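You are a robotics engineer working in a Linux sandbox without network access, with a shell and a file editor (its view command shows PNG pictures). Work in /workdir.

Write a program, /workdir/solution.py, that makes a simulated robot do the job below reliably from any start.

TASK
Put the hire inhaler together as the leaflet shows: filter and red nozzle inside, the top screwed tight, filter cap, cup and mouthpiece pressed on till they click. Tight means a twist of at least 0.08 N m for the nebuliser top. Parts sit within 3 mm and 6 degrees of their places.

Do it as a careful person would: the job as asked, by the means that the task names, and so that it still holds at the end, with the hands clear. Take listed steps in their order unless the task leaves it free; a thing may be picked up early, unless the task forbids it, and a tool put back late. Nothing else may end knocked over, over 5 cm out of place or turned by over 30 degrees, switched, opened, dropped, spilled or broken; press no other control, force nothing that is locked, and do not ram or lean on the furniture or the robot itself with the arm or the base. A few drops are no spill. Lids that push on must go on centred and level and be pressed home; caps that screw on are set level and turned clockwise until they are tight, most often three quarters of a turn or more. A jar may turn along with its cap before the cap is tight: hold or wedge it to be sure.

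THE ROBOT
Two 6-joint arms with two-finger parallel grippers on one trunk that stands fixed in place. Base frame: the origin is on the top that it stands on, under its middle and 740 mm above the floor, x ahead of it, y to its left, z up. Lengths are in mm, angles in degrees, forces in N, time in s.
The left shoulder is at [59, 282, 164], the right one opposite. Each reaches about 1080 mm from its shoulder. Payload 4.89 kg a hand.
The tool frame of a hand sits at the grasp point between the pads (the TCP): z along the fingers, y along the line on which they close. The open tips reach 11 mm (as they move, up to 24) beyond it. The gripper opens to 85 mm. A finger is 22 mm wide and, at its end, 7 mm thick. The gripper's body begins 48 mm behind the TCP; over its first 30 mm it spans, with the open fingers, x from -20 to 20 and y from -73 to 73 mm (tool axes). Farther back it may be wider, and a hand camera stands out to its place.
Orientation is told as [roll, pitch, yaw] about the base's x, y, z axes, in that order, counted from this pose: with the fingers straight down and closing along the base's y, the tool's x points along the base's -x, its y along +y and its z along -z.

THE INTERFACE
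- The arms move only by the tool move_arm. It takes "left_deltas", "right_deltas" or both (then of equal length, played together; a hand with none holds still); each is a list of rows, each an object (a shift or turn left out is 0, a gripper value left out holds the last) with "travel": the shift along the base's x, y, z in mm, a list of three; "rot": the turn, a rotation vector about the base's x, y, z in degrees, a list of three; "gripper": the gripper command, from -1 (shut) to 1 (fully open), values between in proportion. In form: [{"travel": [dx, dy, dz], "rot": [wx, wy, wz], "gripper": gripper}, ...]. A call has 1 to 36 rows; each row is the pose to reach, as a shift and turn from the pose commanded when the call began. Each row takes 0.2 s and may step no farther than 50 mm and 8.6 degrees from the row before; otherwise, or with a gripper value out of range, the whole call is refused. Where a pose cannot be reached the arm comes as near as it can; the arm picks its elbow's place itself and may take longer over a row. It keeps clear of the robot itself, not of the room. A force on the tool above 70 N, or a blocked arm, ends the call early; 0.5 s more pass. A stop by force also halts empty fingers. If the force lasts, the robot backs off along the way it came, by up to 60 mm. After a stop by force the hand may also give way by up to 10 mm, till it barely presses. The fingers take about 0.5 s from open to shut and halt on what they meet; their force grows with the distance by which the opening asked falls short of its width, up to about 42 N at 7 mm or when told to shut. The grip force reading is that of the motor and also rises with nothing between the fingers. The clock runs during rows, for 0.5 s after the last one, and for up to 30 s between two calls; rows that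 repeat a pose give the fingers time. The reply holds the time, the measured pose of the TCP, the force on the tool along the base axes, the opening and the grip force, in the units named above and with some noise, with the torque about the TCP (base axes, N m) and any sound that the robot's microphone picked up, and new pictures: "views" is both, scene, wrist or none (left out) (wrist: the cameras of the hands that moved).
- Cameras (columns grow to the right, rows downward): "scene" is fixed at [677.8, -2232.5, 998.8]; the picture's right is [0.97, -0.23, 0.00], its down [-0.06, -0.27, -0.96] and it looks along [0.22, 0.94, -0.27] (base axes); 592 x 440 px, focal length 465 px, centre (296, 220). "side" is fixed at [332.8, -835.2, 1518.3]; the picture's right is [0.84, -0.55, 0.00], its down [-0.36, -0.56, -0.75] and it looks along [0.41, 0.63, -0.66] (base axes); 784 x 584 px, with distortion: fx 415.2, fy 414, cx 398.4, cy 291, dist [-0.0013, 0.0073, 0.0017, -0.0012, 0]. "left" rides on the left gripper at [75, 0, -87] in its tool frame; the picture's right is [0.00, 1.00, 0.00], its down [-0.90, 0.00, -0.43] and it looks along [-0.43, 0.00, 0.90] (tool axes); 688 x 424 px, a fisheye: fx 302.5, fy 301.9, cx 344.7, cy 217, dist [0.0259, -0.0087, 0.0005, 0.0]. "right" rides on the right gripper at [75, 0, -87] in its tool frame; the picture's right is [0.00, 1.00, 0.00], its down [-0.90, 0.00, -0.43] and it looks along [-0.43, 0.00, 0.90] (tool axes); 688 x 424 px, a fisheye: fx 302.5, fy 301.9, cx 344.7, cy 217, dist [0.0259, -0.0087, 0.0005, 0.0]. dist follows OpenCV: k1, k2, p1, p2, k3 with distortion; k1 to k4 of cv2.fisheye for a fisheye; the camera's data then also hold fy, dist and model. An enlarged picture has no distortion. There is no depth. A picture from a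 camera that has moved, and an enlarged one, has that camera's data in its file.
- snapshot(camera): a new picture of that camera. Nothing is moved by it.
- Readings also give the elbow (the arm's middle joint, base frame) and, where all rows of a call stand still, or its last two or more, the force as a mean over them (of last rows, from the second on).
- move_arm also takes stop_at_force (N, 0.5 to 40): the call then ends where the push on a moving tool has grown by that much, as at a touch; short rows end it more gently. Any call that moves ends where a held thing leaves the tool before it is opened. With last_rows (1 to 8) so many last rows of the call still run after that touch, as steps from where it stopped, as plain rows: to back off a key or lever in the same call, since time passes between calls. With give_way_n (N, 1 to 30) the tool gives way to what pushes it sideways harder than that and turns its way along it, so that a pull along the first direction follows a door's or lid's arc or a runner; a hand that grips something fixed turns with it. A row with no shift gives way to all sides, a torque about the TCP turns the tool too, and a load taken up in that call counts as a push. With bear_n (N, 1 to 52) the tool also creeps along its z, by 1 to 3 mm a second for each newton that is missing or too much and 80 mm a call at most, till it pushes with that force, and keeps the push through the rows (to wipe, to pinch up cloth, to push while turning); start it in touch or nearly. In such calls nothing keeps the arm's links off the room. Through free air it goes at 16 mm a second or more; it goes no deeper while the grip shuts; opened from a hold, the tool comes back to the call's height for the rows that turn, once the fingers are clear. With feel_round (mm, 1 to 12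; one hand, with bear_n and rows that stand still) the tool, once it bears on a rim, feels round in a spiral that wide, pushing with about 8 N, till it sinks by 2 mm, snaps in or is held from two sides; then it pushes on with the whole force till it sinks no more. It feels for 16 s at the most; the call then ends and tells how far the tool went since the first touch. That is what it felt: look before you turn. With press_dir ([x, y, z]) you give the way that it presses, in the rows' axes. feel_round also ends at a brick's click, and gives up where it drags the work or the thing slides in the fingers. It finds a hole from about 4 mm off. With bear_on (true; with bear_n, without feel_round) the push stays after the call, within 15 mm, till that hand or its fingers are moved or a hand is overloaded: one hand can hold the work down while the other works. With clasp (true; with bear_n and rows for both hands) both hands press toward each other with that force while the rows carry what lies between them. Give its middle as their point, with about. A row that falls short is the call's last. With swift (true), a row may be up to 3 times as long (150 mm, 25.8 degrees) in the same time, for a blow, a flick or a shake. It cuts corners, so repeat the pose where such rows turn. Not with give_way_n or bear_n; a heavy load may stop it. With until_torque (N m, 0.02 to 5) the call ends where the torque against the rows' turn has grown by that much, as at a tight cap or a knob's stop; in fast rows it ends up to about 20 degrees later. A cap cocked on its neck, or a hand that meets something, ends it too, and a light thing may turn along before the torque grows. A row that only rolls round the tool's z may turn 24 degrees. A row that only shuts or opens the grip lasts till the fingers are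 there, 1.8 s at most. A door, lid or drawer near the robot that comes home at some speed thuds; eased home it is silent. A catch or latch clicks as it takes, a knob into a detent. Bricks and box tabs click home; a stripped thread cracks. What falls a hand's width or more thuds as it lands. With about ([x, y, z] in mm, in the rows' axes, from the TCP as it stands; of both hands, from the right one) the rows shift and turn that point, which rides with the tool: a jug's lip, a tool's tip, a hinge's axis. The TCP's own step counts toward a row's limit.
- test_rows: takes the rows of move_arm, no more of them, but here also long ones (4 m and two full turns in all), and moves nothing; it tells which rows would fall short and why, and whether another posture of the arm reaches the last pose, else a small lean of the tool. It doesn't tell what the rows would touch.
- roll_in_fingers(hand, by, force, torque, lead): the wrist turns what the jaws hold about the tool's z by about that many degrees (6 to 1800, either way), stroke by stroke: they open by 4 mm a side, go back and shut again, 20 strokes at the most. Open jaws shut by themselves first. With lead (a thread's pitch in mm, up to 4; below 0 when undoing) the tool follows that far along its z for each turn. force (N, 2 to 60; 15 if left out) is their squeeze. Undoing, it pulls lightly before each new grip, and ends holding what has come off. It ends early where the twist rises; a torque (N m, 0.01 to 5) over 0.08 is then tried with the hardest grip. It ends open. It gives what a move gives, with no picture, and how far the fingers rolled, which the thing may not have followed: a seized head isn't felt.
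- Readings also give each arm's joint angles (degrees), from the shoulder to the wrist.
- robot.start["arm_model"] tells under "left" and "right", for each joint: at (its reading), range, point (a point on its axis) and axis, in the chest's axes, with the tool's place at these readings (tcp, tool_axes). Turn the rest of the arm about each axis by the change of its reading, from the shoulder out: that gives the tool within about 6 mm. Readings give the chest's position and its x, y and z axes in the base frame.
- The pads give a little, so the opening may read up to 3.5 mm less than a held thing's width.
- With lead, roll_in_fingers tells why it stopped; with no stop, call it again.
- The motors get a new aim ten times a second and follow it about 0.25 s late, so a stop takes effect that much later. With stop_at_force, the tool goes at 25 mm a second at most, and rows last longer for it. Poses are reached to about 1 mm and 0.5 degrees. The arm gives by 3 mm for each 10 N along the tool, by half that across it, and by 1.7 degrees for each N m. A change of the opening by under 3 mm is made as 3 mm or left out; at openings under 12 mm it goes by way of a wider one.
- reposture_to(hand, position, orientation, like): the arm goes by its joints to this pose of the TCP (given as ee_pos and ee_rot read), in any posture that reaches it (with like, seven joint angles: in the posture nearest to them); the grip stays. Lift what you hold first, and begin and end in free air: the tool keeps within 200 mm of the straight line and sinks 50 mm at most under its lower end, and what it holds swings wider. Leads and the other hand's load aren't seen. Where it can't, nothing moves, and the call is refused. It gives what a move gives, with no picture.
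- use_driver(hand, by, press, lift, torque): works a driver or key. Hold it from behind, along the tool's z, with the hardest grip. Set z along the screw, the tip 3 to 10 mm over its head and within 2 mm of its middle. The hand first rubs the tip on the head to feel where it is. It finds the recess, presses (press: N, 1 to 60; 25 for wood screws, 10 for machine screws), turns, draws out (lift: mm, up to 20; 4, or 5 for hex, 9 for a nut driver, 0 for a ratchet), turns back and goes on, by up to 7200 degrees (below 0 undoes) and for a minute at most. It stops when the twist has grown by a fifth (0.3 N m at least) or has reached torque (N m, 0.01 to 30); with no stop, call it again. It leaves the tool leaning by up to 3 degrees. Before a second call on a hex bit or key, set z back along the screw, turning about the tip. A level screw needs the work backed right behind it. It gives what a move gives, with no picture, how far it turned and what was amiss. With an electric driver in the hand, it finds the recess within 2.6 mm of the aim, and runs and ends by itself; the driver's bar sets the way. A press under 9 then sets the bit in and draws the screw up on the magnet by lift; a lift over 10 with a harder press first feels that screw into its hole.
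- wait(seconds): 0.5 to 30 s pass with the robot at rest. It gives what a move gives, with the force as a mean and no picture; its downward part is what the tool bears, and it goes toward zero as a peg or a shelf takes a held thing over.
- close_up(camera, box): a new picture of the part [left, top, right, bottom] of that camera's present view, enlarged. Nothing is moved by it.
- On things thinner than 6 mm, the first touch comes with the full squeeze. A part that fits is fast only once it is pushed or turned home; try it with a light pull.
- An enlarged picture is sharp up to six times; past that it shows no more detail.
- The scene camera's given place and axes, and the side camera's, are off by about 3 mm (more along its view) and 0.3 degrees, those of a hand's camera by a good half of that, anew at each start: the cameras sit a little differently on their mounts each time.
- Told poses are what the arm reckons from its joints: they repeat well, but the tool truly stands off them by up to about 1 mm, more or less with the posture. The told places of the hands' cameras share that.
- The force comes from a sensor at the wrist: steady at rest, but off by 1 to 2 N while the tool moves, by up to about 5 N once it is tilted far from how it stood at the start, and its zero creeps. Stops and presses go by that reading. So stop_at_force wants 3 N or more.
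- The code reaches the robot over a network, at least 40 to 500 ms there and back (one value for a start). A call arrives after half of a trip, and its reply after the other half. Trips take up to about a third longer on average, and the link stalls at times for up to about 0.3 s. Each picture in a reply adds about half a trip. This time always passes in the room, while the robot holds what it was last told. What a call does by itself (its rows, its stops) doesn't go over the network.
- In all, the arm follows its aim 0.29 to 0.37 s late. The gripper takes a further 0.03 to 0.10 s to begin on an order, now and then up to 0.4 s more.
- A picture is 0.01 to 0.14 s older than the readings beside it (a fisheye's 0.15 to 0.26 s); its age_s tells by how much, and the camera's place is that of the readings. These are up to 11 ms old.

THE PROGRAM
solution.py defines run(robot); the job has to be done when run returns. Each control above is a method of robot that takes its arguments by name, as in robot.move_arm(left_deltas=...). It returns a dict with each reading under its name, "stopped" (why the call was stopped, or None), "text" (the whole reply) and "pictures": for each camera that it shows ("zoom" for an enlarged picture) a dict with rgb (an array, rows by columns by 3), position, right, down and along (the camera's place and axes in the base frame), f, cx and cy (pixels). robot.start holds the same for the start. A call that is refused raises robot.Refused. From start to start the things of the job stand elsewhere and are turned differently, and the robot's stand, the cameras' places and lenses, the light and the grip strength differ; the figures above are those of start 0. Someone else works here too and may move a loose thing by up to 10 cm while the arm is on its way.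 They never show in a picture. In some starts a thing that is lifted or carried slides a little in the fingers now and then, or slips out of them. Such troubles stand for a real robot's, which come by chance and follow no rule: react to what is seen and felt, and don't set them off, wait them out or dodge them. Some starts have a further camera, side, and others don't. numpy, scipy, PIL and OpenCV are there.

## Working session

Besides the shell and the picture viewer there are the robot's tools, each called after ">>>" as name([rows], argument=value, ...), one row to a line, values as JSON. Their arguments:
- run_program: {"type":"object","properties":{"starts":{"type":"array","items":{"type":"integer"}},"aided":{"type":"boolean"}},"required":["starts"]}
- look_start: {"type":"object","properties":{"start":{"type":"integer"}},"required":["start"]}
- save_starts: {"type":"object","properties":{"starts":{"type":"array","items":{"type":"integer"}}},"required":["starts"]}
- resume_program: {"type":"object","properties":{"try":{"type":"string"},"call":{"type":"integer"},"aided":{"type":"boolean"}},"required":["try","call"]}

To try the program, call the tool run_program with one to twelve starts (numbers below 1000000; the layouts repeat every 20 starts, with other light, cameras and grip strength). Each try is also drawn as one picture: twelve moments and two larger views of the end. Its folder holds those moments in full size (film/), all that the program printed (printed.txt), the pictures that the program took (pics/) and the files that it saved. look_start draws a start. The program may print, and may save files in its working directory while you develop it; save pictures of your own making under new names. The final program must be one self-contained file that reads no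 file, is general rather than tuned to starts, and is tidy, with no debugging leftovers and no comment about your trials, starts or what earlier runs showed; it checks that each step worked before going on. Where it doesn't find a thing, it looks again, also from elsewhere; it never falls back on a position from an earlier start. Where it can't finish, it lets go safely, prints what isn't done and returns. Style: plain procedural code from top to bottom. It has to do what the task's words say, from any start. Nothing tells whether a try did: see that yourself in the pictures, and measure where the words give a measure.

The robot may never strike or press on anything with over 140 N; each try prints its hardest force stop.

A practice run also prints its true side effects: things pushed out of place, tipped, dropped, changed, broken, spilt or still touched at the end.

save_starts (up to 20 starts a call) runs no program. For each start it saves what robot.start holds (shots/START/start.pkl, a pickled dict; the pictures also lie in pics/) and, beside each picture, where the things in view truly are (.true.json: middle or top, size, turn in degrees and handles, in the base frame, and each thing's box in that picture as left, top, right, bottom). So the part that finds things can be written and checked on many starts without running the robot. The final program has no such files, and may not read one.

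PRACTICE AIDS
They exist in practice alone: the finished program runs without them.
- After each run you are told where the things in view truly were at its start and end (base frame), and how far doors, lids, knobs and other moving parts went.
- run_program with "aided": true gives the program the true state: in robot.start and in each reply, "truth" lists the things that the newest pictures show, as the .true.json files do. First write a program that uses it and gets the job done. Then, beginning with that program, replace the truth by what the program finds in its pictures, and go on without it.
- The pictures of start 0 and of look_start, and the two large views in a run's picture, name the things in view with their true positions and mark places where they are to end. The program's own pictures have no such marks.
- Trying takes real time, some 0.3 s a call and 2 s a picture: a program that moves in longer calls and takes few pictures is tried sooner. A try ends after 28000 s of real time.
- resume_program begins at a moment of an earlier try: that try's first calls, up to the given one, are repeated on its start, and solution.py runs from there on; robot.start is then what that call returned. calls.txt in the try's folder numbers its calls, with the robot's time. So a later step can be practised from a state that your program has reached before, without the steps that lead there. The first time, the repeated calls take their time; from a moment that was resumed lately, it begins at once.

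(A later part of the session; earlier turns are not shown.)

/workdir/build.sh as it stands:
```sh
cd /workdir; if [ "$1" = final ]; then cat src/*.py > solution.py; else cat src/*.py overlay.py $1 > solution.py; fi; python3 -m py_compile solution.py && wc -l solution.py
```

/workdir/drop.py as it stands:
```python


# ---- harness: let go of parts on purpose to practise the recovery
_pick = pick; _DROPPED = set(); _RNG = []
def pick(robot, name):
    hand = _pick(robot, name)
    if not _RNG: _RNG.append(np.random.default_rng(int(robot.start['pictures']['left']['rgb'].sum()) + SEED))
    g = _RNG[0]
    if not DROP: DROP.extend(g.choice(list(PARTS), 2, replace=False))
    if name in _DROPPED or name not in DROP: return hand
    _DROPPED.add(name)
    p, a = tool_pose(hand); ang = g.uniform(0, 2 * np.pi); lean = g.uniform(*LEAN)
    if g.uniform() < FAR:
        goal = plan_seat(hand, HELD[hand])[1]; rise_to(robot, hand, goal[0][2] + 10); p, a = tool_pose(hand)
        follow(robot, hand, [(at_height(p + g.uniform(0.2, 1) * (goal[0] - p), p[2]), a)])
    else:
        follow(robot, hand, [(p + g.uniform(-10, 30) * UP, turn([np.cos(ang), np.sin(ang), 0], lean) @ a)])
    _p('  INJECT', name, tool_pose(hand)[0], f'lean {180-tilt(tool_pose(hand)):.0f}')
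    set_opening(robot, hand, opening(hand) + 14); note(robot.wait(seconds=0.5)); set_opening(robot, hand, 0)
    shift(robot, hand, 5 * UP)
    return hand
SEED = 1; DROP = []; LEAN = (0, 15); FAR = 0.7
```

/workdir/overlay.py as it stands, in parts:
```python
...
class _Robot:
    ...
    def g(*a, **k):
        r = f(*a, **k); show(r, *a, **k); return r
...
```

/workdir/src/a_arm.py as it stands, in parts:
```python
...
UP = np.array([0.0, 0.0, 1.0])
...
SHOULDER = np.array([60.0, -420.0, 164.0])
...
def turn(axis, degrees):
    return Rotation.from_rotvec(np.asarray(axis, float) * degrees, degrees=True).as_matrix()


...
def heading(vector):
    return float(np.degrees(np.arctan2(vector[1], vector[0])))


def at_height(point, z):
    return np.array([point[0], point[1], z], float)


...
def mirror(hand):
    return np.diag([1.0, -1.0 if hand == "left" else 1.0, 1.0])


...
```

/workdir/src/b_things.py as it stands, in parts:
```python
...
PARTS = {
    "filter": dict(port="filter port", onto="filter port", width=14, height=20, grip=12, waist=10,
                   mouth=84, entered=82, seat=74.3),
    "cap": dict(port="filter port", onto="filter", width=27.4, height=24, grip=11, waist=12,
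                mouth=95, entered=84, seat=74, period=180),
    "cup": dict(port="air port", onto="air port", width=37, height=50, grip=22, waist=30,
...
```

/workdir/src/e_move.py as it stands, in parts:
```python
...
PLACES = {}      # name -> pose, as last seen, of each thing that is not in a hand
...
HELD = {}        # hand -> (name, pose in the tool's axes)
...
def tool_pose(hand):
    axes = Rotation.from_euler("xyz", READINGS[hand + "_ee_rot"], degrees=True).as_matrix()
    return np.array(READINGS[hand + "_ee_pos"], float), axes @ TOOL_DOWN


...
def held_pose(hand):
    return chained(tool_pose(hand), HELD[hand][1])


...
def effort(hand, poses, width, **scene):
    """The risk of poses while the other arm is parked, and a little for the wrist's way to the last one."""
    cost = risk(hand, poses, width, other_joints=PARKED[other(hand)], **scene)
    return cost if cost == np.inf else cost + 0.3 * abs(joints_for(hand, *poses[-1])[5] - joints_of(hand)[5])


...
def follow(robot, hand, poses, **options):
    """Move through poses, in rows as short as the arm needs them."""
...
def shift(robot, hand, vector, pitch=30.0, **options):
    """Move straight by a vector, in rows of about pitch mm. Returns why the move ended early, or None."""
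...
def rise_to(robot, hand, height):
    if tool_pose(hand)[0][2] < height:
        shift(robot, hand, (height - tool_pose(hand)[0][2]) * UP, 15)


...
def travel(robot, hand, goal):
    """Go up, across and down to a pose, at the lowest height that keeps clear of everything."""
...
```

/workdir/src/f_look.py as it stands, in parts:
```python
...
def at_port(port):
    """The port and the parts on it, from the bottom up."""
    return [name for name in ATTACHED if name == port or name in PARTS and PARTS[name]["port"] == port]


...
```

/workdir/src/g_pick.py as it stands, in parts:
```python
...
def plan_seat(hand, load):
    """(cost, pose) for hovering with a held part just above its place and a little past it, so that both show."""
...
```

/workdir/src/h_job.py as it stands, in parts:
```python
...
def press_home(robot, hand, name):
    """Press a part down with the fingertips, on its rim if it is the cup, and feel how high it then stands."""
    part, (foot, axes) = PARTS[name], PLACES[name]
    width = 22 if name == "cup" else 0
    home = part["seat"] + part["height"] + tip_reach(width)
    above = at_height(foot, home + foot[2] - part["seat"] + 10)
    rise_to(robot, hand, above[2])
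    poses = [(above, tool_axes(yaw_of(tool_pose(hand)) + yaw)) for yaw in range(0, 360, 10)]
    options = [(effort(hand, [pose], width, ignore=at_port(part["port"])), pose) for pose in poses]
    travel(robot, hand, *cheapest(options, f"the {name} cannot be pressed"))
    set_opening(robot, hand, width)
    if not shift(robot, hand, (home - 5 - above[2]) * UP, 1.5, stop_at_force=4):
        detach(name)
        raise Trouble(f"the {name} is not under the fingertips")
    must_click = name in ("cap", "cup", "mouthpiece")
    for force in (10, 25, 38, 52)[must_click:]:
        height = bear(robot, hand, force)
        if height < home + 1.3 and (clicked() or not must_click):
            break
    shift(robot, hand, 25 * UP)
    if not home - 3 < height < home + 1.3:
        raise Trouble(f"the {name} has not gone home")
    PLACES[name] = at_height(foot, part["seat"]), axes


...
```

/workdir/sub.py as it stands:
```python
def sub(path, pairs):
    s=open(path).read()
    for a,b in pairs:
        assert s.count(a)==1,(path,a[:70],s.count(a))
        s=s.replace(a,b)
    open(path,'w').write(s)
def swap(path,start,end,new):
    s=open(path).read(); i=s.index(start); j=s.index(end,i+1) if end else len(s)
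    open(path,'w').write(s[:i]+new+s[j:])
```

```bash
cd /workdir && python3 - <<'EOF'
from sub import *
sub('src/h_job.py',[("""    options = [(effort(hand, [pose], width, ignore=at_port(part["port"])), pose) for pose in poses]
""","""    outward = turn(UP, heading(foot - mirror(hand) @ SHOULDER))[:, 0]    # the tips creep this way under load
    options = [(effort(hand, [pose], width, ignore=at_port(part["port"])) + 10 * width * abs(pose[1][:, 1] @ outward), pose)
               for pose in poses]
""")])
sub('drop.py',[("g.uniform(0.2, 1)","g.uniform(0.8, 1.1)"),("FAR = 0.7","FAR = 1.0"),("SEED = 1;","SEED = 2;"),
("""        goal = plan_seat(hand, HELD[hand])[1]; rise_to(robot, hand, goal[0][2] + 10); p, a = tool_pose(hand)
        follow(robot, hand, [(at_height(p + g.uniform(0.8, 1.1) * (goal[0] - p), p[2]), a)])""",
"""        goal = plan_seat(hand, HELD[hand])[1]; travel(robot, hand, goal)
        shift(robot, hand, g.uniform(-0.4, 1.1) * at_height(PLACES[PARTS[name]['port']][0] - held_pose(hand)[0], 0))""")])
EOF
sh build.sh drop.py
```

```text
1569 solution.py
```

>>> run_program(starts=[32,33,34,35,36,37,38,39], aided=true)

```text
start 32: the program ran to its end; ended at 762 s after 395 calls; force stops 0; side effects: none; picture: runs/027_start32/film.png
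truly, at the start (base frame, mm): inhaler compressor middle [281.0, 58.0, 43.0], turned 57.0 degrees; air filter middle [328.0, -107.0, 10.0], turned 79.0 degrees; nozzle insert middle [143.0, -9.0, 23.0], turned 10.0 degrees; filter cap middle [170.0, -72.0, 12.0], turned 25.0 degrees; medicine cup middle [397.0, 149.0, 25.0], turned 28.0 degrees; nebuliser top middle [475.0, 53.0, 21.0], turned 51.0 degrees; mouthpiece middle [545.0, 89.0, 19.0], turned 84.0 degrees; leaflet middle [305.0, 339.0, 133.0], turned 48.0 degrees
truly, at the end (base frame, mm): inhaler compressor middle [281.0, 58.0, 43.0], turned 57.0 degrees; nozzle insert middle [303.0, 92.0, 115.0], turned 7.0 degrees; filter cap middle [255.0, 18.0, 86.0], turned 56.0 degrees; medicine cup middle [303.0, 92.0, 99.0], turned 22.0 degrees; nebuliser top middle [303.0, 92.0, 137.0], turned -115.0 degrees; mouthpiece middle [310.0, 87.0, 161.0], turned 57.0 degrees
Trouble with the filter: the filter has slipped out of the fingers.
Trouble with the cup: the cup could not be made out in the fingers.
The inhaler is put together.
twist 0.02 twist 0.26 | 762s cpu 107

start 33: the program ran to its end; ended at 3663 s after 1287 calls; force stops 0; side effects: none; picture: runs/027_start33/film.png
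truly, at the start (base frame, mm): inhaler compressor middle [369.0, 80.0, 43.0], turned 46.0 degrees; air filter middle [350.0, -71.0, 10.0], turned 40.0 degrees; nozzle insert middle [258.0, -146.0, 23.0], turned 42.0 degrees; filter cap middle [258.0, -13.0, 12.0], turned 22.0 degrees; medicine cup middle [566.0, 87.0, 25.0], turned 69.0 degrees; nebuliser top middle [495.0, 163.0, 21.0], turned 44.0 degrees; mouthpiece middle [611.0, 182.0, 19.0], turned 63.0 degrees; leaflet middle [198.0, 249.0, 133.0], turned 41.0 degrees
truly, at the end (base frame, mm): inhaler compressor middle [369.0, 80.0, 43.0], turned 46.0 degrees; nozzle insert middle [395.0, 108.0, 116.0], turned 57.0 degrees; filter cap middle [335.0, 46.0, 86.0], turned 47.0 degrees; medicine cup middle [397.0, 109.0, 99.0], turned 81.0 degrees; nebuliser top middle [380.0, 102.0, 137.0], turned 39.0 degrees; mouthpiece middle [611.0, 182.0, 19.0], turned 63.0 degrees
Trouble with the cap: the cap has slipped out of the fingers.
Trouble with the top: the top has slipped out of the fingers.
Trouble with the top: the top could not be measured.
Trouble with the top: the top could not be measured.
Trouble with the top: could not find the compressor.
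Trouble with the top: the top could not be measured.
Trouble with the top: the top could not be measured.
Not done: top, mouthpiece.
| 3663s cpu 2395

start 34: the program ran to its end; ended at 775 s after 371 calls; force stops 0; side effects: none; picture: runs/027_start34/film.png
truly, at the start (base frame, mm): inhaler compressor middle [309.0, -28.0, 43.0], turned 145.0 degrees; air filter middle [471.0, -11.0, 10.0], turned 102.0 degrees; nozzle insert middle [403.0, -192.0, 23.0], turned 151.0 degrees; filter cap middle [363.0, -229.0, 12.0], turned 132.0 degrees; medicine cup middle [193.0, 148.0, 25.0], turned 114.0 degrees; nebuliser top middle [131.0, 47.0, 21.0], turned 158.0 degrees; mouthpiece middle [81.0, 169.0, 19.0], turned 169.0 degrees
truly, at the end (base frame, mm): inhaler compressor middle [308.0, -27.0, 43.0], turned 144.0 degrees; nozzle insert middle [276.0, -4.0, 115.0], turned 152.0 degrees; filter cap middle [347.0, -55.0, 86.0], turned 144.0 degrees; medicine cup middle [276.0, -4.0, 99.0], turned 105.0 degrees; nebuliser top middle [276.0, -4.0, 137.0], turned -9.0 degrees; mouthpiece middle [281.0, 3.0, 161.0], turned 144.0 degrees
Trouble with the filter: the filter has slipped out of the fingers.
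Trouble with the mouthpiece: the mouthpiece could not be made out in the fingers.
The inhaler is put together.
twist 0.05 twist 0.29 | 774s cpu 143

start 35: the program ran to its end; ended at 3503 s after 1073 calls; force stops 0; side effects: none; picture: runs/027_start35/film.png
truly, at the start (base frame, mm): inhaler compressor middle [280.0, -25.0, 43.0], turned 157.0 degrees; air filter middle [465.0, -7.0, 10.0], turned 104.0 degrees; nozzle insert middle [415.0, -165.0, 23.0], turned 160.0 degrees; filter cap middle [379.0, -208.0, 12.0], turned 109.0 degrees; medicine cup middle [225.0, 133.0, 25.0], turned 136.0 degrees; nebuliser top middle [92.0, 70.0, 21.0], turned 164.0 degrees; mouthpiece middle [69.0, 157.0, 19.0], turned 167.0 degrees; leaflet middle [161.0, -235.0, 133.0], turned 140.0 degrees
truly, at the end (base frame, mm): inhaler compressor middle [279.0, -25.0, 43.0], turned 157.0 degrees; air filter middle [324.0, -44.0, 84.0], turned 139.0 degrees; nozzle insert middle [242.0, -10.0, 115.0], turned 142.0 degrees; filter cap middle [323.0, -44.0, 86.0], turned 157.0 degrees; medicine cup middle [242.0, -10.0, 99.0], turned 124.0 degrees; nebuliser top middle [242.0, -10.0, 137.0], turned -11.0 degrees; mouthpiece middle [403.0, -182.0, 36.0], turned 143.0 degrees
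Trouble with the filter: the filter has slipped out of the fingers.
Trouble with the filter: the filter is out of reach.
Trouble with the filter: the filter is out of reach.
Trouble with the filter: the filter is out of reach.
Trouble with the filter: the filter is out of reach.
Trouble with the mouthpiece: the mouthpiece has slipped out of the fingers.
Trouble with the mouthpiece: the mouthpiece could not be measured.
Trouble with the mouthpiece: the mouthpiece could not be measured.
Trouble with the mouthpiece: the mouthpiece could not be measured.
Trouble with the mouthpiece: the mouthpiece could not be measured.
Trouble with the mouthpiece: the mouthpiece could not be measured.
Not done: mouthpiece.
twist 0.03 twist 0.32 | 3503s cpu 2551

start 36: the program ran to its end; ended at 287 s after 216 calls; force stops 0; side effects: none; picture: runs/027_start36/film.png
truly, at the start (base frame, mm): inhaler compressor middle [268.0, -13.0, 43.0], turned 113.0 degrees; air filter middle [430.0, -123.0, 10.0], turned 140.0 degrees; nozzle insert middle [485.0, -30.0, 23.0], turned 102.0 degrees; filter cap middle [401.0, -188.0, 12.0], turned 166.0 degrees; medicine cup middle [196.0, 145.0, 25.0], turned 116.0 degrees; nebuliser top middle [143.0, 90.0, 21.0], turned 139.0 degrees; mouthpiece middle [101.0, 172.0, 19.0], turned 159.0 degrees; leaflet middle [160.0, -241.0, 133.0], turned 135.0 degrees
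truly, at the end (base frame, mm): inhaler compressor middle [292.0, -83.0, 43.0], turned 114.0 degrees; air filter middle [249.0, -74.0, 84.0], turned 129.0 degrees; nozzle insert middle [485.0, -30.0, 23.0], turned 102.0 degrees; filter cap middle [401.0, -188.0, 12.0], turned 166.0 degrees; medicine cup middle [196.0, 145.0, 25.0], turned 116.0 degrees; nebuliser top middle [143.0, 90.0, 21.0], turned 139.0 degrees; mouthpiece middle [101.0, 172.0, 19.0], turned 159.0 degrees
Trouble with the filter: the filter has slipped out of the fingers.
Trouble with the filter: the filter is out of reach.
Trouble with the filter: the filter is out of reach.
Trouble with the filter: the filter is out of reach.
Trouble with the filter: the filter is out of reach.
Trouble with the filter: the filter is out of reach.
Not done: filter, cap, cup, nozzle, top, mouthpiece.
| 287s cpu 93

start 37: the program ran to its end; ended at 628 s after 355 calls; force stops 0; side effects: none; picture: runs/027_start37/film.png
truly, at the start (base frame, mm): inhaler compressor middle [373.0, 73.0, 43.0], turned 44.0 degrees; air filter middle [173.0, -99.0, 10.0], turned 31.0 degrees; nozzle insert middle [88.0, -81.0, 23.0], turned 39.0 degrees; filter cap middle [281.0, -46.0, 12.0], turned 67.0 degrees; medicine cup middle [532.0, 125.0, 25.0], turned 34.0 degrees; nebuliser top middle [465.0, 179.0, 21.0], turned 66.0 degrees; mouthpiece middle [564.0, 236.0, 19.0], turned 84.0 degrees; leaflet middle [222.0, 263.0, 133.0], turned 62.0 degrees
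truly, at the end (base frame, mm): inhaler compressor middle [373.0, 73.0, 43.0], turned 44.0 degrees; air filter middle [339.0, 40.0, 84.0], turned 162.0 degrees; nozzle insert middle [403.0, 100.0, 115.0], turned 21.0 degrees; filter cap middle [339.0, 40.0, 86.0], turned 45.0 degrees; medicine cup middle [402.0, 101.0, 99.0], turned 46.0 degrees; nebuliser top middle [402.0, 101.0, 137.0], turned -120.0 degrees; mouthpiece middle [408.0, 94.0, 161.0], turned 44.0 degrees
Trouble with the filter: the filter has slipped out of the fingers.
The inhaler is put together.
twist -0.01 twist 0.36 | 628s cpu 89

start 38: the program ran to its end; ended at 1354 s after 912 calls; force stops 0; side effects: none; picture: runs/027_start38/film.png
truly, at the start (base frame, mm): inhaler compressor middle [292.0, 71.0, 43.0], turned 58.0 degrees; air filter middle [348.0, -53.0, 10.0], turned 78.0 degrees; nozzle insert middle [258.0, -198.0, 23.0], turned 29.0 degrees; filter cap middle [131.0, 5.0, 12.0], turned 17.0 degrees; medicine cup middle [488.0, 103.0, 25.0], turned 66.0 degrees; nebuliser top middle [388.0, 263.0, 21.0], turned 61.0 degrees; mouthpiece middle [450.0, 188.0, 19.0], turned 98.0 degrees; leaflet middle [165.0, 250.0, 133.0], turned 47.0 degrees
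truly, at the end (base frame, mm): inhaler compressor middle [293.0, 71.0, 43.0], turned 58.0 degrees; filter cap middle [267.0, 30.0, 86.0], turned 58.0 degrees; medicine cup middle [314.0, 105.0, 99.0], turned -128.0 degrees; nebuliser top middle [314.0, 105.0, 137.0], turned -114.0 degrees; mouthpiece middle [186.0, 84.0, 18.0], turned 148.0 degrees
Trouble with the cup: the cup has slipped out of the fingers.
Trouble with the mouthpiece: the mouthpiece has slipped out of the fingers.
Trouble with the mouthpiece: the mouthpiece is out of reach.
Trouble with the mouthpiece: the mouthpiece is out of reach.
Trouble with the mouthpiece: the mouthpiece is out of reach.
Trouble with the mouthpiece: the mouthpiece is out of reach.
Trouble with the mouthpiece: the mouthpiece is out of reach.
Not done: mouthpiece.
twist 0.03 twist 0.35 | 1354s cpu 447

start 39: the program ran to its end; ended at 751 s after 362 calls; force stops 0; side effects: none; picture: runs/027_start39/film.png
truly, at the start (base frame, mm): inhaler compressor middle [331.0, 18.0, 43.0], turned 44.0 degrees; air filter middle [320.0, -125.0, 10.0], turned 44.0 degrees; nozzle insert middle [173.0, 15.0, 23.0], turned 59.0 degrees; filter cap middle [246.0, -136.0, 12.0], turned 20.0 degrees; medicine cup middle [503.0, 83.0, 25.0], turned 79.0 degrees; nebuliser top middle [431.0, 170.0, 21.0], turned 69.0 degrees; mouthpiece middle [549.0, 222.0, 19.0], turned 55.0 degrees; leaflet middle [185.0, 231.0, 133.0], turned 57.0 degrees
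truly, at the end (base frame, mm): inhaler compressor middle [331.0, 18.0, 43.0], turned 45.0 degrees; air filter middle [297.0, -15.0, 84.0], turned 59.0 degrees; nozzle insert middle [360.0, 46.0, 115.0], turned 48.0 degrees; filter cap middle [297.0, -15.0, 86.0], turned 43.0 degrees; medicine cup middle [360.0, 46.0, 99.0], turned 82.0 degrees; nebuliser top middle [360.0, 46.0, 137.0], turned -76.0 degrees; mouthpiece middle [366.0, 41.0, 161.0], turned 44.0 degrees
Trouble with the cup: the cup could not be made out in the fingers.
Trouble with the top: the top could not be made out in the fingers.
Trouble with the top: the top has slipped out of the fingers.
The inhaler is put together.
twist 0.03 twist 0.26 | 751s cpu 93
```

```bash
cd /workdir; f() { awk -v n="$2" '/INJECT/{on=($0~"INJECT "n)} on' runs/027_start$1/log.txt | grep -v " pic \|found compr\|found leafl\|  plan .*place" | cut -c1-120 | head -$3; }; echo "== 33"; f 33 top 9; echo "== 35"; f 35 filter 20; f 35 mouth 8; echo "== 36"; f 36 filter 8; echo "== 38";  f 38 mouth 7; echo == 39; grep -B4 -A3 "made out" runs/027_start39/log.txt | grep -v " pic .*d \[" | cut -c1-120 | head -24
```

```text
== 33
[208  359s]   INJECT top [391.9 105.5 173.3] lean 0
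[209  359s]       TRUE nozzle 395 108 116 57 5
[209  359s]       TRUE top 383 99 138 41 39
[211  362s]       TRUE top 379 102 137 39 44
[212  365s] PRINT Trouble with the top: the top has slipped out of the fingers.
[235  392s] found  MISSING compressor
[251  407s] found  MISSING compressor
[267  422s] found  MISSING compressor
[267  422s]    plan 3 no lookout is in reach
== 35
[ 46   98s]   INJECT filter [313.2 -51.8 129.7] lean 0
[ 47   98s]       TRUE filter 287 -68 81 122 90
[ 50  104s] PRINT Trouble with the filter: the filter has slipped out of the fingers.
[ 96  173s] found filter [274.0, -450.0, 7.0] -101/90 
[ 96  173s] PRINT Trouble with the filter: the filter is out of reach.
[138  235s] found filter [326.0, -284.0, 7.0] -54/90 
[138  235s] PRINT Trouble with the filter: the filter is out of reach.
[180  295s] found filter [274.0, -450.0, 7.0] -100/90 
[180  295s] PRINT Trouble with the filter: the filter is out of reach.
[218  350s] found filter [77.0, -62.0, 7.0] 140/90 
[218  350s] PRINT Trouble with the filter: the filter is out of reach.
[262  412s] found filter [295.0, -62.0, 81.0] -148/90 
[262  412s]    plan 1099 the filter is out of reach
[267  429s]    plan 849 the filter is out of reach
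[270  435s] taking filter left yaw 32 lean 40 w 14.0 [273.8 -75.6 101.5]
[272  440s]       TRUE filter 287 -67 81 120 90
[273  441s]       TRUE filter 286 -68 136 120 90
[273  443s]    plan 329 there is no room to put the fi
[274  443s]       TRUE filter 466 -6 78 152 2
[275  449s]       TRUE filter 466 -6 41 152 2
[482  920s]   INJECT mouthpiece [234.6 -25.6 204.7] lean 0
[483  920s]       TRUE mouthpiece 308 -178 20 -95 176
[483  920s]    ** move_arm ['heard: thud'] 
[484  922s]       TRUE mouthpiece 308 -180 18 -98 179
[486  926s] PRINT Trouble with the mouthpiece: the mouthpiece has slipped out of the fingers.
[509  956s] found mouthpiece [301.0, -179.0, 37.0] -98/180 
[509  956s]    plan 739 the mouthpiece is out of reach
[514  976s]    plan 553 the mouthpiece is out of reach
== 36
[ 45   86s]   INJECT filter [250.9 -72.7 130.8] lean 0
[ 46   86s]       TRUE filter 249 -74 84 129 0
[ 49   90s] PRINT Trouble with the filter: the filter has slipped out of the fingers.
[ 84  134s] found filter [211.0, -455.0, 7.0] -93/90 
[ 84  134s] PRINT Trouble with the filter: the filter is out of reach.
[116  171s] found filter [211.0, -454.0, 7.0] -96/90 
[116  171s] PRINT Trouble with the filter: the filter is out of reach.
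[148  208s] found filter [212.0, -455.0, 7.0] -102/90 
== 38
[312  616s]   INJECT mouthpiece [289.7 121.4 204.8] lean 0
[313  616s]       TRUE mouthpiece 186 84 18 148 179
[313  616s]    ** move_arm ['heard: thud'] 
[316  621s] PRINT Trouble with the mouthpiece: the mouthpiece has slipped out of the fingers.
[339  645s] found  MISSING compressor
[355  660s] found  MISSING compressor
[371  673s] found  MISSING compressor
== 39
[101  206s]    plan 0 the cup's place is out of reac
[102  206s]       TRUE cup 362 76 99 84 0
[105  210s]    pic 19 held cup [0. 0. 0.] [0. 0. 0.] at [361.6  76.4  96.4] tilt 0.1 sup 0.13 0.48
[105  210s] PRINT Trouble with the cup: the cup could not be made out in the fingers.
[109  215s]       TRUE cup 361 76 138 84 0
[109  218s]    plan 304 there is no room to put the cu
[110  218s]       TRUE cup 502 81 32 70 0
--
[208  410s]    plan 1 the top's place is out of reac
[209  410s]       TRUE top 327 48 139 67 48
[211  413s]    pic 38 held top [0. 0. 0.] [0. 0. 0.] at [329.3  48.2 147.9] tilt 0.4 sup 0.05 0.40
[211  413s] PRINT Trouble with the top: the top could not be made out in the fingers.
[215  418s]       TRUE top 327 48 179 67 48
[215  420s]    plan 318 there is no room to put the to
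[216  420s]       TRUE nozzle 360 46 115 48 0
```

```bash
cd /workdir && ls && wc -l src/*.py && cat src/a_arm.py src/b_things.py
```

```text
__pycache__
build.sh
check.py
chk_arm.py
dev.py
drop.py
drop2.py
fit0.py
geo.py
geo2.py
last.sh
lib0.py
mont.py
overlay.py
pics
runs
shots
showlog.py
solution.py
src
src_023
start0
sub.py
summ.py
t_conf.py
t_cramp.py
t_fit.py
t_fp.py
t_fp2.py
t_fp3.py
t_held.py
t_held2.py
t_held3.py
t_held4.py
t_held5.py
t_mouth.py
t_plan.py
t_plan2.py
t_port.py
t_search.py
t_smoke.py
t_sup.py
t_sup2.py
t_survey.py
t_way.py
truth.py
v.py
v2.py
v3.py
  133 src/a_arm.py
  103 src/b_things.py
  109 src/c_vision.py
  139 src/d_fit.py
  275 src/e_move.py
  257 src/f_look.py
  163 src/g_pick.py
  285 src/h_job.py
 1464 total
"""Assemble the hire inhaler as its leaflet shows.

One arm picks and fits the parts in the leaflet's order: filter, filter cap, cup, nozzle, top,
mouthpiece. The cup turns freely on its nipple, so that arm holds it from the side while the
other arm tightens the top. All places come from the hand cameras. Lengths are in mm.
"""
from itertools import takewhile

import cv2
import numpy as np
from scipy.optimize import least_squares
from scipy.spatial import ConvexHull
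from scipy.spatial.distance import cdist
from scipy.spatial.transform import Rotation

HANDS = ("left", "right")
UP = np.array([0.0, 0.0, 1.0])
TOOL_DOWN = np.diag([-1.0, 1.0, -1.0])

# The right arm; the left one is its mirror image.
SHOULDER = np.array([60.0, -420.0, 164.0])
UPPER_ARM, FOREARM, WRIST_SIDE, WRIST_AHEAD, WRIST_TO_TCP = 424.6, 392.0, 134.0, 100.0, 242.0
CAMERA_ON_TOOL = np.array([75.0, 0.0, -87.0])
JOINT_RANGE = np.array([[-165, 80], [-90, 107], [10, 157.5], [-60, 268], [12, 168], [-170, 170]])


# ---------------------------------------------------------------- geometry of the robot

def turn(axis, degrees):
    return Rotation.from_rotvec(np.asarray(axis, float) * degrees, degrees=True).as_matrix()


def wrap(degrees, period=360):
    return (degrees + period / 2) % period - period / 2


def heading(vector):
    return float(np.degrees(np.arctan2(vector[1], vector[0])))


def at_height(point, z):
    return np.array([point[0], point[1], z], float)


def tool_axes(yaw, lean=0.0):
    """Tool pointing down, then leaned so that the fingers point toward the heading yaw."""
    return turn(UP, yaw) @ turn([0, 1, 0], -lean) @ TOOL_DOWN


def mirror(hand):
    return np.diag([1.0, -1.0 if hand == "left" else 1.0, 1.0])


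def arm_frames(hand, joints):
    """TCP, tool axes, and the arm's links as (start, end, radius)."""
    pan, lift, elbow, wrist1, wrist2, wrist3 = np.radians(joints)
    ahead, side = np.array([np.cos(pan), np.sin(pan), 0]), np.array([-np.sin(pan), np.cos(pan), 0])
    knee = SHOULDER + UPPER_ARM * (ahead * np.sin(lift) + UP * np.cos(lift))
    end = knee + FOREARM * (ahead * np.sin(lift + elbow) + UP * np.cos(lift + elbow))
    slope = lift + elbow - wrist1
    out, across = ahead * np.cos(slope) - UP * np.sin(slope), -UP * np.cos(slope) - ahead * np.sin(slope)
    z = side * np.cos(wrist2) + across * np.sin(wrist2)
    x = -out * np.cos(wrist3) - (across * np.cos(wrist2) - side * np.sin(wrist2)) * np.sin(wrist3)
    bend = end + WRIST_SIDE * side
    centre = bend + WRIST_AHEAD * out
    links = [(SHOULDER - 130 * UP, SHOULDER + 20 * UP, 70), (SHOULDER, SHOULDER + 158 * side, 66),
             (SHOULDER + 138 * side, knee + 138 * side, 56), (knee + 150 * side, knee, 66),
             (knee + 7 * side, end + 7 * side, 48), (end - 15 * side, bend, 46),
             (bend - 25 * out, centre, 46), (centre - 25 * z, centre + 95 * z, 44)]
    m = mirror(hand)
    axes = m @ np.column_stack([x, np.cross(z, x), z]) @ m
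    return m @ (centre + WRIST_TO_TCP * z), axes, [(m @ a, m @ b, r) for a, b, r in links]


def joints_for(hand, position, axes):
    """Elbow-up joint angles for a pose, or None if it is out of the joints' range."""
    m = mirror(hand)
    x, z = m @ axes[:, 0], m @ axes[:, 2]
    centre = m @ position - WRIST_TO_TCP * z - SHOULDER
    distance = np.hypot(centre[0], centre[1])
    if distance < WRIST_SIDE + 20:
        return None
    pan = np.arctan2(centre[1], centre[0]) - np.arcsin(WRIST_SIDE / distance)
    ahead, side = np.array([np.cos(pan), np.sin(pan), 0]), np.array([-np.sin(pan), np.cos(pan), 0])
    wrist2 = np.arccos(np.clip(z @ side, -0.999, 0.999))
    slope = np.arctan2(-z @ ahead, -z[2])
    out, across = ahead * np.cos(slope) - UP * np.sin(slope), -UP * np.cos(slope) - ahead * np.sin(slope)
    end = centre - WRIST_AHEAD * out
    forward, up = end @ ahead, end[2]
    cosine = (forward ** 2 + up ** 2 - UPPER_ARM ** 2 - FOREARM ** 2) / (2 * UPPER_ARM * FOREARM)
    if abs(cosine) > 1:
        return None
    elbow = np.arccos(cosine)
    lift = np.arctan2(forward, up) - np.arctan2(FOREARM * np.sin(elbow), UPPER_ARM + FOREARM * cosine)
    wrist3 = np.arctan2(-x @ (across * np.cos(wrist2) - side * np.sin(wrist2)), -x @ out)
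    joints = np.degrees([pan, lift, elbow, lift + elbow - slope, wrist2, wrist3])
    return joints if np.all((joints >= JOINT_RANGE[:, 0]) & (joints <= JOINT_RANGE[:, 1])) else None


def tip_reach(width):
    """How far the fingertips stand beyond the TCP; they swing forward as they close."""
    return np.sqrt(57.15 ** 2 - (width / 2 - 5) ** 2) - 33.0


def hand_balls(width):
    """The fingers, and the gripper's body with the camera, as rows of (x, y, z, radius) in the tool's axes."""
    half, tip, balls = width / 2, tip_reach(width), []
    body = [(0, 0, -82, 38), (0, 0, -110, 42), (0, 0, -135, 42), (-48, 0, -100, 24), (-48, 0, -115, 24),
            (50, 0, -108, 11), (66, 0, -106, 11), (78, 0, -93, 24)]
    for s in (-1, 1):
        for x in (-6.5, 0, 6.5):
            balls += [(x, s * (half + 4), tip - d, 5) for d in (5, 12, 20, 28, 36)]
        for x in (-7, 7):
            balls += [(x, s * (half + 10), tip - d, 6) for d in (15, 25, 35)]
            balls += [(x, s * (half + 11), tip - 46, 11), (x, s * (half + 26), tip - 51, 10)]
            balls += [(x, s * (half + 26 + t * (36 - half * 0.85)), tip - 51 - t * (tip + 35), 13)
                      for t in (0.25, 0.5, 0.75, 1)]
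            balls += [(x, s * (half / 2 + 12), tip / 2 - 58, 14), (x, s * 38, -88, 15)]
    return np.array(balls, float), np.array(body, float)


def link_balls(links):
    return np.vstack([np.column_stack([np.linspace(a, b, n), np.full(n, r)]) for a, b, r in links
                      for n in [int(np.linalg.norm(b - a) / r * 1.5) + 2]])


def placed(balls, position, axes):
    return np.column_stack([balls[:, :3] @ axes.T + position, balls[:, 3]])


POLE = link_balls([(np.array(a, float), np.array(b, float), r) for a, b, r in
                   [((0, 0, 10), (0, 0, 45), 50), ((0, 0, 90), (-155, 0, 850), 27),
                    ((-55, 0, 105), (55, 0, 105), 27)]])


# ---------------------------------------------------------------- the things

AROUND = np.linspace(0, 2 * np.pi, 40, endpoint=False)


def ring(radius, z):
    return np.column_stack([radius * np.cos(AROUND), radius * np.sin(AROUND), np.full(len(AROUND), z)])


def lathe(*profile):
    return [np.vstack([ring(*a), ring(*b)]) for a, b in zip(profile, profile[1:])]


def tube(*ends):
    """Oval tube along y; each end is (y, z, half width, half height, slant)."""
    return np.vstack([np.column_stack([w * np.cos(AROUND), y + h * slant * np.sin(AROUND), z + h * np.sin(AROUND)])
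                      for y, z, w, h, slant in ends])


def lattice(xs, ys, zs):
    return np.array([(x, y, z) for x in xs for y in ys for z in zs], float)


def on_leaflet(points):
    """From the plane of the leaflet's slanted board to the leaflet's own axes."""
    return points @ turn([1, 0, 0], 62.3).T + [0, -26.3, 132.8]


def border(half_x, half_y, count):
    """Points around a rectangle."""
    corners = lattice((-half_x, half_x), (-half_y, half_y), [0])[[0, 1, 3, 2, 0]]
    return np.vstack([np.linspace(a, b, count, endpoint=False) for a, b in zip(corners, corners[1:])])


# Convex pieces of each thing, upright, with the origin under its axis.
PIECES = {
    "filter port": lathe((10.6, 0), (10.6, 8.5), (9, 10.3)),
    "air port": lathe((6, 0), (6, 10.2), (4, 12)),
    "filter": lathe((6.2, 0), (7, 0.9), (7, 19), (6.2, 20)),
    "cap": lathe((13.7, 0), (13.7, 21.6), (12.8, 24)),
    "cup": lathe((15.85, 0), (15.85, 12.1), (18.45, 17.15), (18.45, 45.8), (17.8, 50)),
    "nozzle": lathe((12.1, 0), (12.1, 0.9), (6.45, 6), (6.45, 43.2), (4, 45.8)),
    "top": lathe((21.85, 0), (21.85, 12.6), (12, 27), (10.94, 27.5), (10.94, 40.7), (10, 42)),
    "mouthpiece": lathe((14.1, 0), (14.1, 34.7), (12.4, 37)) + [
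        tube((-10, 26.4, 10.6, 9.3, -0.2), (-43.9, 32.6, 12.9, 4.7, -0.05)),
        tube((10, 26.15, 9, 9, 0), (26.85, 26.15, 9, 9, 0))],
}
PIECES["filled port"] = PIECES["filter port"] + PIECES["filter"]
# Edges on a thing's upper face and on its underside, as closed loops.
MARKS = {
    "leaflet": [on_leaflet(border(210, 150, 12))],
    "filter port": [ring(8, 9.8)],
    "filled port": [ring(6.2, 20)],
    "air port": [ring(1.9, 12)],
    "filter": [ring(6.2, 20)],
    "cap": [border(0.9, 7, 1) + [x, 0, 24] for x in (-5, 0, 5)],
    "cup": [ring(15.87, 50)],
    "top": [ring(8.38, 42)],
}
FOOT_MARKS = {"cap": [ring(10.8, 0)]}
HULLS = {name: ConvexHull(np.vstack(pieces)) for name, pieces in PIECES.items()}
HULLS["compressor"] = ConvexHull(np.vstack([lattice((-x, x), (-y, y), (0, 74)) for x, y in ((85, 58), (78, 65))]))
HULLS["leaflet"] = ConvexHull(np.vstack([on_leaflet(border(210, 150, 1)), lattice((-145, 145), [96], [0])]))
FACES = {name: np.unique(hull.equations.round(3), axis=0) for name, hull in HULLS.items()}
BALLS = {name: np.insert(hull.points[hull.vertices][::3], 3, 0, axis=1) for name, hull in HULLS.items()}
SEEN = 0.55    # share of an outline that has to lie on edges

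# Brightness, greenness and redness against the table's, as logarithms: (middle, spread).
WHITE = (0.45, -0.11, 0.06), (0.2, 0.05, 0.09)
COLOURS = {
    "table": ((0, 0, 0), (0.45, 0.045, 0.15)),
    "compressor": WHITE, "filter": WHITE, "mouthpiece": WHITE,
    "leaflet": ((0.2, -0.105, 0.11), (0.2, 0.04, 0.08)),
    "cap": ((-0.55, -0.12, -0.05), (0.25, 0.05, 0.09)),
    "cup": ((-0.2, -0.085, -0.25), (0.5, 0.05, 0.1)),
    "nozzle": ((-0.6, -0.45, 0.95), (0.4, 0.2, 0.4)),
    "top": ((-0.65, -0.19, -0.95), (0.4, 0.1, 0.3)),
}

# In the leaflet's order. grip: fingertips above the part's foot; waist: where it is taken when it lies.
# mouth, entered, seat: heights of its foot where it meets what takes it, has found its way in, and is home.
# period: the turn after which it looks the same, for parts that have to point a certain way.
PARTS = {
    "filter": dict(port="filter port", onto="filter port", width=14, height=20, grip=12, waist=10,
                   mouth=84, entered=82, seat=74.3),
    "cap": dict(port="filter port", onto="filter", width=27.4, height=24, grip=11, waist=12,
                mouth=95, entered=84, seat=74, period=180),
    "cup": dict(port="air port", onto="air port", width=37, height=50, grip=22, waist=30,
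                mouth=86, entered=83, seat=74),
    "nozzle": dict(port="air port", onto="cup", width=13, height=46, grip=36, waist=30,
                   mouth=124, entered=96, seat=92),
    "top": dict(port="air port", onto="cup", width=43.7, height=42, grip=4, waist=6,
                mouth=138, entered=122.3, seat=116),
    "mouthpiece": dict(port="air port", onto="top", width=28, height=37, grip=13, waist=28,
                       mouth=158, entered=155, seat=141.8, period=360),
}
# How else a part can come to rest: (tilt of its axis, turn about that axis).
RESTS = {"filter": [(90, 0)], "cap": [(90, 0), (180, 0)], "cup": [(90, 0), (180, 0)], "nozzle": [(97.6, 0)],
         "top": [(90, 0), (111, 0), (180, 0)], "mouthpiece": [(90, 0), (90, 180), (180, 0), (43, 90), (53, -90)]}
PORTS = {"filter port": np.array([-48.0, 0, 74]), "air port": np.array([40.0, 0, 74])}
MOST_TRIES = 6    # at one part
```

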